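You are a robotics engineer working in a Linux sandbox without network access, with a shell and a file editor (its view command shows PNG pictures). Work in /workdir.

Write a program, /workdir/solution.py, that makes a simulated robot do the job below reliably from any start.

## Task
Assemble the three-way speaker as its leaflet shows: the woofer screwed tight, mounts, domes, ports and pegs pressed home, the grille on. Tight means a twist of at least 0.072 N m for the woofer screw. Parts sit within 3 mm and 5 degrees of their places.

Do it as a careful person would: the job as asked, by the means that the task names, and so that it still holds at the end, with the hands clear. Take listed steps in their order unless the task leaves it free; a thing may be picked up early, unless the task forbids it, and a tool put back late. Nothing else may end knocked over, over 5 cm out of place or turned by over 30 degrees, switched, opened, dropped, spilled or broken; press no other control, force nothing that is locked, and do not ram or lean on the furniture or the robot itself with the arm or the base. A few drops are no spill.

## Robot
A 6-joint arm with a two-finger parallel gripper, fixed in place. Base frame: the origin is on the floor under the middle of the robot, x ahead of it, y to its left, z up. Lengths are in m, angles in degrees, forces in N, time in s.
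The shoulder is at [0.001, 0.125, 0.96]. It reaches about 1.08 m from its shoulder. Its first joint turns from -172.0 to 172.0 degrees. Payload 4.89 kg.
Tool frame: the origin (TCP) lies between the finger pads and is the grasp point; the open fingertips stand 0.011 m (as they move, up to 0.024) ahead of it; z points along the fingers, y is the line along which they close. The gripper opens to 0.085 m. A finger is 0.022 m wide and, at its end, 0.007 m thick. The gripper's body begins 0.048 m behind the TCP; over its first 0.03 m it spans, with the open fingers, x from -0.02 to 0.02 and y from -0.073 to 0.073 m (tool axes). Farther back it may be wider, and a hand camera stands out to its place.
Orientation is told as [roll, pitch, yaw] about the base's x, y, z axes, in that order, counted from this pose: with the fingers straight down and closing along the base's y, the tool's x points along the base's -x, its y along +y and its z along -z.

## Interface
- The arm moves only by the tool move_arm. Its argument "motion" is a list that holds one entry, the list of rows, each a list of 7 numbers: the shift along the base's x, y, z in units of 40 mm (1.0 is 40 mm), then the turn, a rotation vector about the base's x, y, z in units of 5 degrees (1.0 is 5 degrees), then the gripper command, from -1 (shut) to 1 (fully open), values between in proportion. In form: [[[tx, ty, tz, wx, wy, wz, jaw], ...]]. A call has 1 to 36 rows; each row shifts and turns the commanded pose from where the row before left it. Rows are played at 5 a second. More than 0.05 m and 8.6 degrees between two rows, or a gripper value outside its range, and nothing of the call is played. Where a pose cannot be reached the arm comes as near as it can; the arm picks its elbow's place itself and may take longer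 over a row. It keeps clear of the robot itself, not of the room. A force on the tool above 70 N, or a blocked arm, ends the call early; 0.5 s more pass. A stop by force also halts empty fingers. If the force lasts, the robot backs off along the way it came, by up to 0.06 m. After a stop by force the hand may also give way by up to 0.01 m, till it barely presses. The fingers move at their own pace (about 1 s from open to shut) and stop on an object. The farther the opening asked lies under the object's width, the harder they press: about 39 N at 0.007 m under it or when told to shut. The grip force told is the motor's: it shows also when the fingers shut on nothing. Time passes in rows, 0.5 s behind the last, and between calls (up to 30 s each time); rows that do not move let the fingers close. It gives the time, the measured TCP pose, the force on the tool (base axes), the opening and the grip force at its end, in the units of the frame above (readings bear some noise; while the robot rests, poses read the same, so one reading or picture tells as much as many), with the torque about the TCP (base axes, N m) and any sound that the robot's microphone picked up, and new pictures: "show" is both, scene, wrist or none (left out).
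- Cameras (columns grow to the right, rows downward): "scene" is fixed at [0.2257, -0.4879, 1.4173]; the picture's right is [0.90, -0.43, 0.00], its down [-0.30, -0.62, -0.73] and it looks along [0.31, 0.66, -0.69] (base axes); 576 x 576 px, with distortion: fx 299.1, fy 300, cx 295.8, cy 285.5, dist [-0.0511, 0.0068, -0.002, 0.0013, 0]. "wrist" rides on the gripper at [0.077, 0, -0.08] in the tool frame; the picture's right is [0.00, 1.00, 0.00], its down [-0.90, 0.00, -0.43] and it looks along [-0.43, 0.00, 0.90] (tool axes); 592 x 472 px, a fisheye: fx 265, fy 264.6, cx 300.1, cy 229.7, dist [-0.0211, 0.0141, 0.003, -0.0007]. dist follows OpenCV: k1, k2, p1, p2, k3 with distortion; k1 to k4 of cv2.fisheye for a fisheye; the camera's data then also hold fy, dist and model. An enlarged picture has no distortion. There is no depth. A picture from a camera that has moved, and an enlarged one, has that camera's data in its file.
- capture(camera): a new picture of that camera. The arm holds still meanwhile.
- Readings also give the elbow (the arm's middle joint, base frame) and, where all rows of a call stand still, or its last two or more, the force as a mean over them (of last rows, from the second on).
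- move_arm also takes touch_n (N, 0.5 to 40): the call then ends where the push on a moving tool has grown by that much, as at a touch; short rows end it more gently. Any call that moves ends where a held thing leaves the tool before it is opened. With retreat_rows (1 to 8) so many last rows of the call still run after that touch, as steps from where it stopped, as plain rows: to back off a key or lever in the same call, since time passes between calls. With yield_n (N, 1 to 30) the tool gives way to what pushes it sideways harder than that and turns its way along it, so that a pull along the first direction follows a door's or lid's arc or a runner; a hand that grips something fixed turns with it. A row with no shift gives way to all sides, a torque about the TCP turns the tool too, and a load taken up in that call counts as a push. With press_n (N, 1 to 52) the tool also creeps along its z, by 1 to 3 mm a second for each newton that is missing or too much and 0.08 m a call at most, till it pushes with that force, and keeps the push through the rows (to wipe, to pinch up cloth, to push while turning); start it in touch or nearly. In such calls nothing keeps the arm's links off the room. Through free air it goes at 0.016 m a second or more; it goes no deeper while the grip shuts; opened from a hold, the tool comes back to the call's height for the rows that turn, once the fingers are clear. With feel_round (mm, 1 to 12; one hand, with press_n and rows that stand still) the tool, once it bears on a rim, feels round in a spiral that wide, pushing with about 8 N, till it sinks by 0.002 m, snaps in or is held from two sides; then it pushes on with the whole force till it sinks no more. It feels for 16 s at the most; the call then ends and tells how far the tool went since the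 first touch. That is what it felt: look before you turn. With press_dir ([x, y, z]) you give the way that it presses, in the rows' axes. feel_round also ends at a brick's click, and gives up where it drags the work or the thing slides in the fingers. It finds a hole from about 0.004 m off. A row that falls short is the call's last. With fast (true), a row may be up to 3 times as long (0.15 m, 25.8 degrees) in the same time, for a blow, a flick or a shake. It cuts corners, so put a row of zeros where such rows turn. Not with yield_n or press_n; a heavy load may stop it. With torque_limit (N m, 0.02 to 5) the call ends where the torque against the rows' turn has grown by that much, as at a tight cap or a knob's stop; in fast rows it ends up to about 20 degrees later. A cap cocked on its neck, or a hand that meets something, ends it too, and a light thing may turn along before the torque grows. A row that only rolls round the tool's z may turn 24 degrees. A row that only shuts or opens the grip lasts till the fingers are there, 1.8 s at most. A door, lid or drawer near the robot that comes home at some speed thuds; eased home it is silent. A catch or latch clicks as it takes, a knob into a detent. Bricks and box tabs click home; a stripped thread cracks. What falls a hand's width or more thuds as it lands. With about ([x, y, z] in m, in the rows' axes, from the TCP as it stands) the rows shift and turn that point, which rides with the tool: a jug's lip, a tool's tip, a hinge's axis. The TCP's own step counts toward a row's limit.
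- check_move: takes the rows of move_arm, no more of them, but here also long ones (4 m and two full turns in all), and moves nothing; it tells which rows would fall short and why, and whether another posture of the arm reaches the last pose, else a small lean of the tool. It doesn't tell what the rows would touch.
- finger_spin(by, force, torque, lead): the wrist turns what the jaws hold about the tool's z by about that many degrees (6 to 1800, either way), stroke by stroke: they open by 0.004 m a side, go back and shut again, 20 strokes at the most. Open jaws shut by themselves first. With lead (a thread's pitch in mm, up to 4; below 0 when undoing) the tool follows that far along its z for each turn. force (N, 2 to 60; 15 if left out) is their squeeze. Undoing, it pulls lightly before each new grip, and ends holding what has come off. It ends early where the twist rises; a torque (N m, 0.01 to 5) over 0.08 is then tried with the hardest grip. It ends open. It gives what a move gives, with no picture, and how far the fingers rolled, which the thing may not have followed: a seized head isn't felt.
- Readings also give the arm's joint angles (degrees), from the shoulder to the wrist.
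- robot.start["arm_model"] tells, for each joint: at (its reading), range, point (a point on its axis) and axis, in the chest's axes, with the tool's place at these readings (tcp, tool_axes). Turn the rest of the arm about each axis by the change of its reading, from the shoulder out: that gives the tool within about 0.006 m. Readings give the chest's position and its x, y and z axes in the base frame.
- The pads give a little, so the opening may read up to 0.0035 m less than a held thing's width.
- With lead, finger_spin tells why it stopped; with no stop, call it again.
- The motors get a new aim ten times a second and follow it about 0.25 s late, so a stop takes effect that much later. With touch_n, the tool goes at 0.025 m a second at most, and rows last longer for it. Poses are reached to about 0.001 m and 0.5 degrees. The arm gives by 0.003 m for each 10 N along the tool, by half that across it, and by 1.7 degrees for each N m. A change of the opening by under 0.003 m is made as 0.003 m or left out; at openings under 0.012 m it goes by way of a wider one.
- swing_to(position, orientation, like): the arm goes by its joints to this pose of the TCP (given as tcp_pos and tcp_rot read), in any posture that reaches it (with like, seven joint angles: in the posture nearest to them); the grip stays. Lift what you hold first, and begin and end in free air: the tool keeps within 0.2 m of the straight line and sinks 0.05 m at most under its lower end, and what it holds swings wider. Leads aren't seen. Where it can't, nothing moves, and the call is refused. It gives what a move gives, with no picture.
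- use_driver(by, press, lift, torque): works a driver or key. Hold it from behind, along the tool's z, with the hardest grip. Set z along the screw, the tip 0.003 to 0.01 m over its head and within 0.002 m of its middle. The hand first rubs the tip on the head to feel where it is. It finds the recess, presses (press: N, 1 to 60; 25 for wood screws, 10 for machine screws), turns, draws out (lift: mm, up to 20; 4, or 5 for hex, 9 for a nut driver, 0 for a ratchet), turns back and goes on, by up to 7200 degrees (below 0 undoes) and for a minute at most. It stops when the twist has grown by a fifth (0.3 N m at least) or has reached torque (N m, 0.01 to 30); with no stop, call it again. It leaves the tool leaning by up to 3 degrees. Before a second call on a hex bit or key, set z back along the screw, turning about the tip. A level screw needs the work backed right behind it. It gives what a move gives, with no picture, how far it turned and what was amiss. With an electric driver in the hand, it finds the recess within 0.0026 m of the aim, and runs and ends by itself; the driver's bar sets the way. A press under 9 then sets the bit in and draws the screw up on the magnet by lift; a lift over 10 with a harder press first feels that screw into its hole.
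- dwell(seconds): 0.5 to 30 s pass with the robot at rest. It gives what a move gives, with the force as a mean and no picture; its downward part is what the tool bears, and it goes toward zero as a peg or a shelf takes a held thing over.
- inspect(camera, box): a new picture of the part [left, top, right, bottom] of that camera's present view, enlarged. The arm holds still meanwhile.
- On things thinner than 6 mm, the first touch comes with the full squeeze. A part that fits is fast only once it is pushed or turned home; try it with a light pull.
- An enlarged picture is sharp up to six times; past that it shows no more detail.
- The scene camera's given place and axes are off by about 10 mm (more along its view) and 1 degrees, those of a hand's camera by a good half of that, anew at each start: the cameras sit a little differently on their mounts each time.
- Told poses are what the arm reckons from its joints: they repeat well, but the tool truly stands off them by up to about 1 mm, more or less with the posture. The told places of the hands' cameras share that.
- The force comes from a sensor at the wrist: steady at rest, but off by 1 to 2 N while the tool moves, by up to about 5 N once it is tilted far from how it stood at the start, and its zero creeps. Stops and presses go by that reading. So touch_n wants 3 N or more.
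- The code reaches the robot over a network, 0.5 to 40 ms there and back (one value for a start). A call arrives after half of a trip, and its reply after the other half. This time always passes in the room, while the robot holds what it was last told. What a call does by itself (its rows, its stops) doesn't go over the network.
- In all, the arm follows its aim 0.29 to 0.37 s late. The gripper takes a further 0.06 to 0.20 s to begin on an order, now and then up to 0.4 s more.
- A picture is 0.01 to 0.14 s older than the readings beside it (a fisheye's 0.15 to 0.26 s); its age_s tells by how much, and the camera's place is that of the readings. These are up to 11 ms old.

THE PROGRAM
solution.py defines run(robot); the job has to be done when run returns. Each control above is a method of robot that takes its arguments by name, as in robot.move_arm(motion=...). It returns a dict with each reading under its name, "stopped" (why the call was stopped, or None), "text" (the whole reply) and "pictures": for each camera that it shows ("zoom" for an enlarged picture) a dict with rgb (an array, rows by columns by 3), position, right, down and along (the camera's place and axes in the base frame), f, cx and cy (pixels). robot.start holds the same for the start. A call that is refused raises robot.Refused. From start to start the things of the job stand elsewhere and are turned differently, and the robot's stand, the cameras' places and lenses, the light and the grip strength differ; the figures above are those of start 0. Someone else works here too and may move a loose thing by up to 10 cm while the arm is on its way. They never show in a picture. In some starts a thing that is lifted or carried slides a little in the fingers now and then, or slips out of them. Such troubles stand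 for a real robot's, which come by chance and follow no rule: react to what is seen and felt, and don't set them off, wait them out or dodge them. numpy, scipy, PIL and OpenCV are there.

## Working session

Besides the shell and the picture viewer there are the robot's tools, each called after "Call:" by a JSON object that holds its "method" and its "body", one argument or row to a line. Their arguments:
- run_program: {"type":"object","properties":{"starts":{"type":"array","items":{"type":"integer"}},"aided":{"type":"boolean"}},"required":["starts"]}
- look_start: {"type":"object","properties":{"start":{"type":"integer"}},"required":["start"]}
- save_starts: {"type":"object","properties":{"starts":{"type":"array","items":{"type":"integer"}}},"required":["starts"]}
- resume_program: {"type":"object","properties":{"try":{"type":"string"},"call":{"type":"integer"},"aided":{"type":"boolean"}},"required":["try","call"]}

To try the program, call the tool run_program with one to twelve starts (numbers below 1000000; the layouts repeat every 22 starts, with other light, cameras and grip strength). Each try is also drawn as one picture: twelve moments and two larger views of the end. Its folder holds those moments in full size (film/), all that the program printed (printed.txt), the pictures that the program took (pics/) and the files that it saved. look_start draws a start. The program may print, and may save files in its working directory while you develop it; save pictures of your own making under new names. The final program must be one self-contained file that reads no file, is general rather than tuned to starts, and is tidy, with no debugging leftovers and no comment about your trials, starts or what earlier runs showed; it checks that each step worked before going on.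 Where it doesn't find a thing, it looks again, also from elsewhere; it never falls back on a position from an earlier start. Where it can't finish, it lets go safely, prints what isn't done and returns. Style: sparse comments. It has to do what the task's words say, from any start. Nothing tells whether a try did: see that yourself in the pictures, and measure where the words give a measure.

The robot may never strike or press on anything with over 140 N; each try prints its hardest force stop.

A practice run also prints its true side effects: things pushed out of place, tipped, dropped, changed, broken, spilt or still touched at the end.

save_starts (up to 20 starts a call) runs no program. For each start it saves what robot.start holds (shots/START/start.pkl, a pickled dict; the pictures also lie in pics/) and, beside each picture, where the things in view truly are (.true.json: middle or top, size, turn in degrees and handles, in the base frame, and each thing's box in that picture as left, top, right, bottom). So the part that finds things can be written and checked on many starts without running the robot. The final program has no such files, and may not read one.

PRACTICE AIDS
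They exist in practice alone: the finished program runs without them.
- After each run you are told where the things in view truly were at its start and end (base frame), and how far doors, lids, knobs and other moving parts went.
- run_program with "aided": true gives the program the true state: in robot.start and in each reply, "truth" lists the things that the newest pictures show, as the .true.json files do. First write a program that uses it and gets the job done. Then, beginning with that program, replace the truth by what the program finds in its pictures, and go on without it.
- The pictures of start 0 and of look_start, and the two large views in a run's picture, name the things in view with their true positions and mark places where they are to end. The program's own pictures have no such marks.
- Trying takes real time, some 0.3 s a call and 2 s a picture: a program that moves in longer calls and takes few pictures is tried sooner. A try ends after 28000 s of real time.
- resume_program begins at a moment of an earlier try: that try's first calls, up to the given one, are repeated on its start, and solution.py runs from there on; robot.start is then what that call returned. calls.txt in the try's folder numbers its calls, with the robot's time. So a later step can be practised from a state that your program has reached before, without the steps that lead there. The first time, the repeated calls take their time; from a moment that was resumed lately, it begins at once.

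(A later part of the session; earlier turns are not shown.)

```bash
cd /workdir; ls; wc -l src/*; cat src/g_plan.py
```

```text
E1.pkl
__pycache__
build.py
cases.py
collect.py
data
dbg.py
dev.py
drop.py
e1.py
e2.py
e3.py
e4.py
e5.py
held.pkl
lg
lib.py
mont.py
o1
o2
o2.npy
old
p1.py
pics
resume.py
runs
shots
show.py
show_truth.py
solution.py
src
start0
stress.py
sub.py
t1.py
t10.py
t11.py
t12.py
t13.py
t14.py
t15.py
t16.py
t17.py
t18.py
t19.py
t2.py
t20.py
t21.py
t22.py
t23.py
t24.py
t25.py
t26.py
t27.py
t28.py
t29.py
t3.py
t30.py
t31.py
t32.py
t33.py
t34.py
t35.py
t36.py
t37.py
t38.py
t39.py
t4.py
t40.py
t41.py
t42.py
t43.py
t44.py
t45.py
t46.py
t47.py
t48.py
t49.py
t5.py
t50.py
t51.py
t52.py
t53.py
t54.py
t55.py
t56.py
t57.py
t58.py
t59.py
t6.py
t60.py
t61.py
t62.py
t63.py
t64.py
t65.py
t66.py
t67.py
t68.py
t69.py
t7.py
t70.py
t71.py
t72.py
t73.py
t74.py
t75.py
t76.py
t77.py
t78.py
t79.py
t8.py
t80.py
t81.py
t82.py
t83.py
t84.py
t85.py
t86.py
t87.py
t88.py
t89.py
t9.py
t90.py
t91.py
t92.py
tr
tumbled_truth.pkl
v
x1.py
      0 src/__pycache__
    135 src/a_base.py
    176 src/b_shapes.py
    236 src/c_vision.py
    102 src/d_kit.py
    117 src/e_arm.py
    404 src/f_bench.py
    382 src/g_plan.py
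    164 src/h_drive.py
    624 src/i_job.py
   2340 total


# ---------------------------------------------------------------- planning

HOVER = 0.06
NUDGE = 0.035
STEEPEST = 68 * DEGREE
SPINS = np.arange(24) * 15 * DEGREE
# Spots on the pads, in mm from their side and from their tip, and the cost of so small a bite.
BITES = {11: 0, 7: 0.08, 4.5: 0.25, 3.7: 0.4, 3: 0.55, 2.4: 0.9}
USUAL_SPOTS = [(11, bite) for bite in (11, 7, 4.5, 3.7, 3)] + [(bite, bite) for bite in (7, 4.5, 3)]
ALL_SPOTS = list(product((11, 7, 4.5, 3, 2.4), (7, 4.5, 3.7, 3, 2.4)))
# Angles between a lying part's axis and the line along which the fingers close, and their costs.
SKEWS = {0: 0.4, 9: 0.6, 17: 0.8, 28: 0.9, 45: 0.3, 60: 0.2, 75: 0.1}


@dataclass(eq=False)
class Grasp:
    G: np.ndarray               # the tool's pose in the thing's frame
    width: float
    opening: float
    cost: float


def pad_on(point, rotation, opening, across=0.0, depth=0.0):
    """The tool pose that has a spot of the pads, counted from the middle of their tips, at this point."""
    return pose(rotation, point - rotation @ vec(across, 0, fingertip(opening) - depth))


def tilted(angle):
    """The hand leaning by this angle; its camera is on the lower side where the angle is positive."""
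    return turn(vec(0, -angle, 0)) @ FINGERS_DOWN


def lowest_point(tool, opening):
    points, radii = hand_balls(opening)
    return (apply(tool, points)[..., 2] - radii).min(-1)


def way_out(tools):
    """The steepest way up that lies in the plane of the pads."""
    closing = tools[..., :3, 1]
    return unit(UP - closing * closing[..., 2:])


def symmetries(shape):
    return spun(np.arange(shape.symmetry) * 2 * math.pi / shape.symmetry if shape.symmetry else SPINS)


def endwise_holds(kind):
    """(point, width, rotation, cost, contacts) for taking a lying part by its ends; far askew, it swings crosswise."""
    shape, rest = kind.shape, kind.rests[0][:3, :3]
    for (skew, cost), side, hand, tilt in product(SKEWS.items(), (90, -90), (1, -1), np.arange(-7, 8) * 7.5):
        rotation = rest.T @ turn(UP * (side + hand * skew) * DEGREE) @ tilted(tilt * DEGREE)
        closing = rotation[:, 1]
        low, high = (sign * (shape.profile @ (norm(closing[:2]), sign * closing[2])).max() / 1000 for sign in (-1, 1))
        point = shape.middle + closing * ((low + high) / 2 - shape.middle @ closing)
        ends = shape.middle + np.outer((-1, 1), rest[0] * shape.height * (0.5 if skew < 40 else 0.33))
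        if (skew or hand > 0) and (skew < 40 or kind is SCREW):
            yield point, round(float(high - low), 4), rotation, cost, ends


@cache
def grasps(kind, awkward=False):
    """Grasps that suit the fitting of a part, or awkward ones that will do to fetch it out of a corner."""
    shape, turned = kind.shape, isinstance(kind.shape, Lathe)
    tilts = np.arange(-21, 22) * 7.5 * DEGREE if turned else np.arange(-7, 8) * 6 * DEGREE
    twirls = SPINS[:6] if shape.symmetry == 4 else [0.0]
    grips = [*kind.grips, *kind.spare_grips] if awkward else kind.grips
    holds = [(UP * height, width, turn(UP * twirl) @ tilted(tilt), 0.3 * (tilt < -0.2), [UP * height])
             for (height, width), tilt, twirl in product(grips, tilts, twirls)]
    if awkward and turned and shape.height > shape.width:
        holds += endwise_holds(kind)
    spots = sorted({(side * (11 - edge), depth, BITES[edge] + BITES[depth])
                    for (edge, depth), side in product(ALL_SPOTS if awkward else USUAL_SPOTS, (1, -1))})
    found = []
    for (point, width, rotation, cost, contacts), (slack, slack_cost) in product(holds, ((0.011, 0), (0.005, 0.7))):
        opening = round(width + slack, 4)
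        Gs = np.array([pad_on(point, rotation, width, across / 1000, depth / 1000) for across, depth, _ in spots])
        shut, spread = ((shape.distance(apply(Gs, points)) - radii).min(1)
                        for points, radii in map(hand_balls, (width, opening)))
        x, _, z = np.moveaxis(apply(inverse(Gs), contacts), -1, 0)
        bite = np.minimum(PAD_WIDTH / 2 - np.abs(x), fingertip(width) - z).min(1)
        found += [Grasp(G, width, opening, cost + slack_cost + spot[2])
                  for G, spot, free in zip(Gs, spots, (spread > 0.0012) & (shut > -0.0008) & (bite > 0.001)) if free]
    return found


def blindness(grasp):
    """The cost of a grasp with which the camera sees the part's hole too nearly edge on."""
    eye = (grasp.G @ CAMERA_MOUNT)[:3, 3]
    return 3 * ramp(angle_between(eye, UP), 66 * DEGREE, 86 * DEGREE)


class Planner:
    def __init__(self, kinematics, bench):
        self.kinematics, self.bench, self.home = kinematics, bench, bench.cabinet.centre
        self.spurned = []       # grasps with which the present step has gone wrong

    def gaps(self, tools, joints, opening, skip=(), load=None, cap=0.01):
        """For each tool pose, how near the hand, its load and the wrist come to anything but the bench top."""
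        points, radii = hand_balls(opening)
        if load is not None:
            points, radii = np.vstack([points, load]), np.r_[radii, np.zeros(len(load))]
        points = np.concatenate([apply(tools, points), self.kinematics.balls(joints)], 1)
        radii = np.r_[radii, self.kinematics.BALL_RADII]
        return self.bench.clearance(points, radii, skip, cap), (points[..., 2] - radii).min(1) - self.bench.top

    def prices(self, tools, openings, skip=(), touching=False, rise=HOVER):
        """The cost of working at each tool pose with the fingers at these openings; infinite where it can't be."""
        shape, tools = tools.shape[:-2], tools.reshape(-1, 4, 4)
        costs = np.full(len(tools), np.inf)
        lean = angle_between(tools[:, :3, 2], -UP)
        joints, ok = self.kinematics.solve(tools)
        raised, reachable = self.kinematics.solve(shifted(tools, rise * way_out(tools)))
        ok &= (lean < STEEPEST) & reachable
        floor = -0.0003 if touching else 0.001
        ok[ok] = lowest_point(tools[ok], min(openings)) > self.bench.top + floor
        costs[ok] = (0.5 * (lean / (45 * DEGREE)) ** 2 + 0.6 * ramp(joints[:, 2], 35 * DEGREE, 14 * DEGREE)
                     + 2 * np.abs(tools[:, 2, 1]))[ok]
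        for opening in sorted(openings, reverse=True):
            for part in np.array_split(np.flatnonzero(ok), ok.sum() // 1500 + 1) if ok.any() else ():
                around, above = self.gaps(tools[part], joints[part], opening, skip, cap=0.006)
                ok[part] = (around > 0.0004) & (above > floor)
                costs[part] += (0.6 * ramp(around, 0.006, 0.0004) + 0.6 * ramp(around, 0.0018, 0.0004)
                                + 0.2 * ramp(above, 0.003, 0.001) * (not touching))
        if ok.any():
            wrists = self.kinematics.balls(np.array([joints[ok], (joints + raised)[ok] / 2, raised[ok]]))
            room = self.bench.clearance(wrists, self.kinematics.BALL_RADII, skip, cap=0.012).min(0)
            costs[ok] += np.where(room > 0.0004, 1.5 * ramp(room, 0.012, 0.0004), np.inf)
        return np.where(ok, costs, np.inf).reshape(shape)

    def table(self, options, poses, thing, rise=HOVER):
        """Prices for each of these grasps with the thing at each of these poses."""
        costs = np.full((len(options), len(poses)), np.inf)
        for openings in {(grasp.width, grasp.opening) for grasp in options}:
            rows = [k for k, grasp in enumerate(options) if (grasp.width, grasp.opening) == openings]
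            tools = poses @ np.array([options[k].G for k in rows])[:, None]
            costs[rows] = self.prices(tools, openings, [thing], thing.kind is SCREW, rise)
        return costs

    def effort(self, A, tools):
        travel = np.abs(self.kinematics.solve(tools)[0] - self.kinematics.solve(A)[0])
        return 0.08 * travel.max(-1) + 0.02 * travel.sum(-1)

    def picks(self, thing, here, awkward=False):
        """(grasp, cost, the thing's pose as the grasp has it) for every way of taking a thing, cheapest first."""
        options, T = grasps(thing.kind, awkward), thing.T
        if thing.lying:
            T = pose(axes(T[:3, 2], -UP), T[:3, 3])
        poses = T @ symmetries(thing.kind.shape)
        costs = self.table(options, poses, thing) + self.effort(here, poses @ np.array([g.G for g in options])[:, None])
        for failure in self.spurned:
            costs[[abs(g.width - failure.width) < 0.002 and gap(g.G, failure.G)[1] < 0.2 for g in options]] += 0.5
        found = [(grasp, row.min() + grasp.cost, poses[row.argmin()]) for grasp, row in zip(options, costs)]
        return sorted((entry for entry in found if np.isfinite(entry[1])), key=second)

    def seatings(self, kind, seat):
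        """The poses in which a part may be let go over its seat, and the cost of each."""
        cabinet = self.bench.cabinet.T
        poses = [cabinet @ pose(position=seat + UP * rise) @ symmetries(kind.shape) for rise in kind.release]
        return np.concatenate(poses), np.repeat(0.8 * np.arange(len(poses)), len(poses[0]))

    def transfer(self, thing, picks, targets, target_costs):
        """The cheapest (pick, cost, target) that takes a thing to one of the target poses, or None."""
        best = None
        for first in range(0, len(picks), 40):
            batch = picks[first:first + 40]
            if best and batch[0][1] > best[1]:
                break
            costs = self.table([pick[0] for pick in batch], targets, thing, thing.kind.travel + 0.02) + target_costs
            for (grasp, cost, start), row in zip(batch, costs):
                if np.isfinite(row.min()):
                    row = row + cost + self.effort(start @ grasp.G, targets @ grasp.G)
                    if not best or row.min() < best[1]:
                        best = (grasp, cost, start), row.min(), targets[row.argmin()]
        return best

    def parking(self, thing, count=9):
        """Free places on the bench, within easy reach and not far from the thing."""
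        bench, radius = self.bench, thing.kind.shape.radius
        spots = bench.spots(0.02, radius + 0.02)
        room = bench.clearance(spots[:, None] + UP * 0.012, radius, [thing], cap=0.08)
        costs = (-25 * room + 2 * norm(spots - thing.centre) + 3 * norm(spots - bench.cabinet.centre)
                 + 4 * np.abs(norm(level(spots - bench.base)) - 0.66) + 0.5 * ~bench.holds(spots, 0.1))
        costs[(room < 0.012) | (norm(level(spots - thing.centre)) < 0.03)] = np.inf
        while count and np.isfinite(costs.min()):
            spot, count = spots[costs.argmin()], count - 1
            costs[norm(spots - spot) < 0.07] = np.inf
            yield spot

    def restings(self, kind, spot, anyhow):
        """Poses in which a part can be put down at a spot: those that suit its fitting, and then any other."""
        toward, yaws = azimuth(self.bench.base - spot), (0, 45, -45, 90, -90) + (135, -135, 180) * anyhow
        for rest in kind.rests[:3 if anyhow else 1 if kind.rests[0][2, 2] < 0.7 else 2]:
            rest = shifted(rest, -level(apply(rest, kind.shape.middle)))
            for yaw in yaws if kind.shape.symmetry or abs(rest[2, 2]) < 0.7 else (0,):
                yield spun(toward + yaw * DEGREE, spot + UP * 0.0005) @ rest

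    def direct(self, thing, seat, here):
        picks = [(grasp, cost + blindness(grasp), T) for grasp, cost, T in self.picks(thing, here)]
        return self.transfer(thing, sorted(picks, key=second), *self.seatings(thing.kind, seat))

    def relay(self, thing, picks, seat=None):
        """A transfer to a free place; with a seat, its cost includes that of going on from there to the seat."""
        plans, before = [], thing.T
        slants, costs = vec(*(angle_between(pick[0].G[:3, 2], UP) for pick in picks)), vec(*map(second, picks))
        drop = UP * 0.004 * (thing.kind is SCREW and before[2, 2] < -0.7)
        for spot in self.parking(thing) if picks else ():
            for T in self.restings(thing.kind, spot + drop, seat is None):
                poses, leans = T @ symmetries(thing.kind.shape), np.abs(slants - angle_between(T[:3, 2], -UP))
                apt = np.sort(np.argsort(costs + 9 * ramp(leans, 45 * DEGREE, 90 * DEGREE))[:40])
                plan = self.transfer(thing, [picks[k] for k in apt], poses, np.zeros(len(poses)))
                if plan and seat is None:
                    return plan
                if plan:
                    thing.T = T
                    onward, thing.T = self.direct(thing, seat, plan[2] @ plan[0][0].G), before
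                    plans += [(plan[0], 0.5 * plan[1] + onward[1], plan[2])] if onward else []
            if len(plans) > 3 and min(map(second, plans)) < 2.8 + 0.08 * len(plans):
                break
        return min(plans, key=second, default=None)

    def course(self, thing, seat, here, patience):
        """The next transfer for a thing and whether it leads to the seat; a relay has to save more than `patience`."""
        plan = self.direct(thing, seat, here)
        if plan and plan[1] < 2.5 + patience:
            return plan, True
        picks = self.picks(thing, here)
        if not picks or picks[0][1] > 1.5:
            picks = self.picks(thing, here, awkward=True)
        relay = self.relay(thing, picks, seat)
        if plan and (not relay or plan[1] < relay[1] + patience):
            return plan, True
        return relay or self.relay(thing, picks), False

    def graspable(self, thing, here, cost):
        picks = self.picks(thing, here, awkward=True)
        return bool(picks) and picks[0][1] < cost

    def nudge(self, thing, here):
        """The tool poses between which the shut fingers slide the cabinet a little way off a thing, or None."""
        bench, cabinet, before = self.bench, self.bench.cabinet, self.bench.cabinet.T
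        if thing.centre[2] > cabinet.centre[2] or cabinet.distance(thing.skin).min() > 0.05:
            return None
        fitted = [other for other in bench.things if other.seat is not None or other is cabinet]
        G = np.array([pad_on(np.zeros(3), tilted(tilt * DEGREE), 0.0) for tilt in (0, 20, -20, 40, -40)])
        points, radii = hand_balls(0.0)
        for cost, way in product((2.2, 4), heading(SPINS[::6]) @ before[:3, :3].T):
            rear = cabinet.centre + way * (((cabinet.skin - cabinet.centre) @ way).min() - 0.028) + UP * 0.02
            starts = (spun(SPINS, rear)[:, None] @ G).reshape(-1, 4, 4)
            slacks = (cabinet.distance(apply(starts, points)) - radii).min(1)
            ends, costs = shifted(starts, np.outer(slacks + NUDGE, way)), self.prices(starts, [0.0])
            track = cabinet.skin + way * np.linspace(0.012, NUDGE + 0.005, 3)[:, None, None]
            room = bench.clearance(track, 0.0, [*fitted, thing]).min()
            bench.move_cabinet(shifted(before, way * (NUDGE + 0.003)))
            costs += self.prices(ends, [0.0]) + self.effort(here, starts)
            helps = (room > 0.003 and norm(cabinet.centre - self.home) < NUDGE + 0.01 and np.isfinite(costs.min())
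                     and self.graspable(thing, here, cost))
            bench.move_cabinet(before)
            if helps:
                return starts[costs.argmin()], ends[costs.argmin()]
        return None

    def shove(self, thing, here):
        """The tool poses between which the shut fingers push a thing out into the open."""
        bench, options, skin = self.bench, [], thing.skin[::5]
        G = np.array([pad_on(np.zeros(3), tilted(tilt * DEGREE), 0.0, across / 1000)
                      for tilt, across in product((0, 6, -6, 12, -12, 20, -20, 30, -30), (0, 4, -4, 7, -7, 10, -10))])
        G = shifted(G, np.outer(bench.top + 0.0012 - lowest_point(G, 0.0), UP))
        tightest = min(bench.clearance(skin, 0.0, [thing]), 0) - 0.0005
        for yaw, length in product(np.arange(120) * 3 * DEGREE, (0.025, 0.045, 0.065)):
            way = heading(yaw + math.pi / 2)
            track = skin + way * np.linspace(0.005, length, 6)[:, None, None]
            room = bench.clearance(track, 0.0, [thing], cap=0.025)
            if room.min() > tightest and bench.holds(track[-1], 0.02).all():
                rear = ((thing.centre - skin) @ way).max() + 0.014
                stops = level(thing.centre) + way * np.linspace(-rear - 0.005, length - rear, 4)[:, None]
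                tools = spun(yaw, stops)[:, None] @ G
                x, _, z = np.moveaxis(apply(inverse(tools[0]), skin), -1, 0)
                met = np.mean((np.abs(x) < PAD_WIDTH / 2) & (z < fingertip(0.0) - 0.0005), 1)
                costs = self.prices(tools, [0.0], [thing]).max(0) + self.effort(here, tools[0]) - 200 * room[-1]
                costs += 10 * length + 20 * max(norm(level(stops[-1] - bench.base)) - 0.85, 0)
                costs += np.where(met > 0.2, 2 * ramp(met, 0.7, 0.2), np.inf)
                options.append((tools[[0, -1], costs.argmin()], costs.min()))
        options = sorted((option for option in options if np.isfinite(option[1])), key=second)
        if not options:
            raise Trouble(f"the {thing.kind.name} cannot be got at")
        for (start, end), _ in options[:60:4]:
            push = (end - start)[:3, 3]
            before, thing.T = thing.T, shifted(thing.T, push - 0.005 * unit(push))
            freed, thing.T = self.graspable(thing, end, 2.2), before
            if freed:
                return start, end
        return max(options, key=lambda option: gap(*option[0])[0] - 0.005 * option[1])[0]

    def viewpoint(self, target, distance, here, opening, skip=(), load=None, unlike=()):
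        """A tool pose from which the camera has a clear view of the target, unlike that from some other places."""
        rays = np.array([UP * math.cos(tilt) + heading(bearing) * math.sin(tilt)
                         for tilt, bearing in product(vec(8, 22, 36, 50) * DEGREE, SPINS[::2])])
        sight = target + rays[:, None] * np.linspace(0.03, distance, 14)[:, None]
        costs = 1.5 * angle_between(rays, UP) + 3 * (self.bench.clearance(sight, 0.004, skip) < 0)
        for eye in unlike:
            costs += 2.5 * ramp(angle_between(rays, eye - target), 35 * DEGREE, 15 * DEGREE)
        farther = vec(0, 0.05, 0.12)[:, None, None]
        cameras = pose(axes(-rays[:, None], heading(SPINS[::2])), (target + rays * (distance + farther))[:, :, None])
        tools = (cameras @ inverse(CAMERA_MOUNT)).reshape(-1, 4, 4)
        joints, ok = self.kinematics.solve(tools)
        ok[ok] = np.minimum(*self.gaps(tools[ok], joints[ok], opening, skip, load, cap=0.03)) > 0.02
        costs = np.broadcast_to(costs[:, None] + 15 * farther, cameras.shape[:3]).ravel()
        costs = np.where(ok, costs + 2 * self.effort(here, tools), np.inf)
        if not ok.any():
            raise Trouble("no place to look from")
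        return tools[costs.argmin()]

    def route(self, A, B, opening, skip=(), load=None, upright=None):
        """The tool's poses, row by row, on a free way from A to B; `upright` is a tool axis to keep near plumb."""
        def raised(T, height, pull):
            return shifted(T, UP * max(height - T[2, 3], 0) + pull * unit(level(self.bench.base - T[:3, 3])))

        def least_gaps(tools):
            return np.minimum(*self.gaps(tools, self.kinematics.solve(tools)[0], opening, skip, load, cap=0.035))

        def roomier(T):
            options = shifted(T, 0.04 * unit(heading(SPINS[::2]) + UP * vec(0.2, 1)[:, None, None]).reshape(-1, 3))
            return options[np.where(self.kinematics.solve(options)[1], least_gaps(options), -1).argmax()]

        def ways():
            heights = self.bench.top + vec(0.1, 0.14, 0.18, 0.23, 0.29, 0.36, 0.44)
            yield A, B
            for h in heights:
                yield A, raised(A, h, 0), raised(B, h, 0), B
            for pull, h in product((0.06, 0.14, 0.25), heights):
                yield (A, raised(A, min(h, A[2, 3] + 0.04), 0), raised(A, h, pull), raised(B, h, pull),
                       raised(B, min(h, B[2, 3] + 0.04), 0), B)
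            for (C, D), pull, h in product([(roomier(A), roomier(B))], (0, 0.14), heights):
                yield A, C, raised(C, h, pull), raised(D, h, pull), D, B

        ends, judged = least_gaps(np.array([A, B])), []
        for way in ways():
            path = self.kinematics.path(way)
            gaps = least_gaps(path)
            away = [norm(path[:, :3, 3] - T[:3, 3]) + 0.1 * gap(path, T)[1] for T in (A, B)]
            near_ends = np.minimum(*(end - 0.3 * abs(end) - 0.001 + 0.2 * run for end, run in zip(ends, away)))
            margin = np.where(gaps >= near_ends, 0.03, gaps).min()
            if upright is not None and angle_between(path[:, :3, :3] @ upright, UP).max() > 25 * DEGREE:
                margin = min(margin, 0.006)
            if not self.kinematics.solve(path[np.minimum(*away) > 0.06])[1].all():
                margin = min(margin, 0.004)
            if margin > 0.022:
                return path
            judged.append((path, margin))
        path, margin = max(judged, key=second)
        if margin < min(0.003, ends.min() - 0.003):
            raise Trouble("no free way")
        return path

    def bearing(self, frames, opening, here, skip=(), frame_costs=0.0):
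        """The tool pose in which the fingertips bear on the origin of one of these level frames."""
        G = np.array([pad_on(np.zeros(3), tilted(tilt), opening, np.sign(tilt) * PAD_WIDTH / 2)
                      for tilt in vec(0, 12, -12, 22, -22, 32, -32, 42, -42) * DEGREE])
        tools = frames @ G[:, None]
        costs = (self.prices(shifted(tools, UP * 0.003), [opening], skip, rise=0.035) + self.effort(here, tools)
                 + 3 * angle_between(tools[..., :3, 2], -UP) + frame_costs)
        if not np.isfinite(costs.min()):
            raise Trouble("the fingertips cannot be brought to bear")
        return tools.reshape(-1, 4, 4)[costs.argmin()]

    def stroke(self, screw, foot, opening):
        """The tool pose, fingertips at a screw's foot, from which it turns the farthest clockwise, and how far."""
        yaws, options = -np.arange(48) * 7.5 * DEGREE, []
        for tilt in vec(0, 6, -6, 10, -10, 14, -14, 19, -19, 24, -24) * DEGREE:
            G = pad_on(np.zeros(3), tilted(tilt), opening, np.sign(tilt) * (PAD_WIDTH / 2 - 0.0025))
            tools = spun(yaws, foot - UP * lowest_point(G, opening)) @ G
            free = np.isfinite(self.prices(shifted(tools, UP * 0.0025), [opening], [screw], rise=0.025))
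            runs = [np.argmin(np.r_[np.roll(free, -first), False]) for first in range(len(free))]
            sweep = (max(runs) - 1) * 7.5 * DEGREE
            options.append(((tools[np.argmax(runs)], sweep), min(sweep, 2.0) - 2.5 * abs(tilt) - 9 * (sweep < 0.5)))
        (tool, sweep), _ = max(options, key=second)
        if sweep < 0.5:
            raise Trouble("the screw cannot be reached to turn it")
        return tool, sweepwc: src/__pycache__: Is a directory
```

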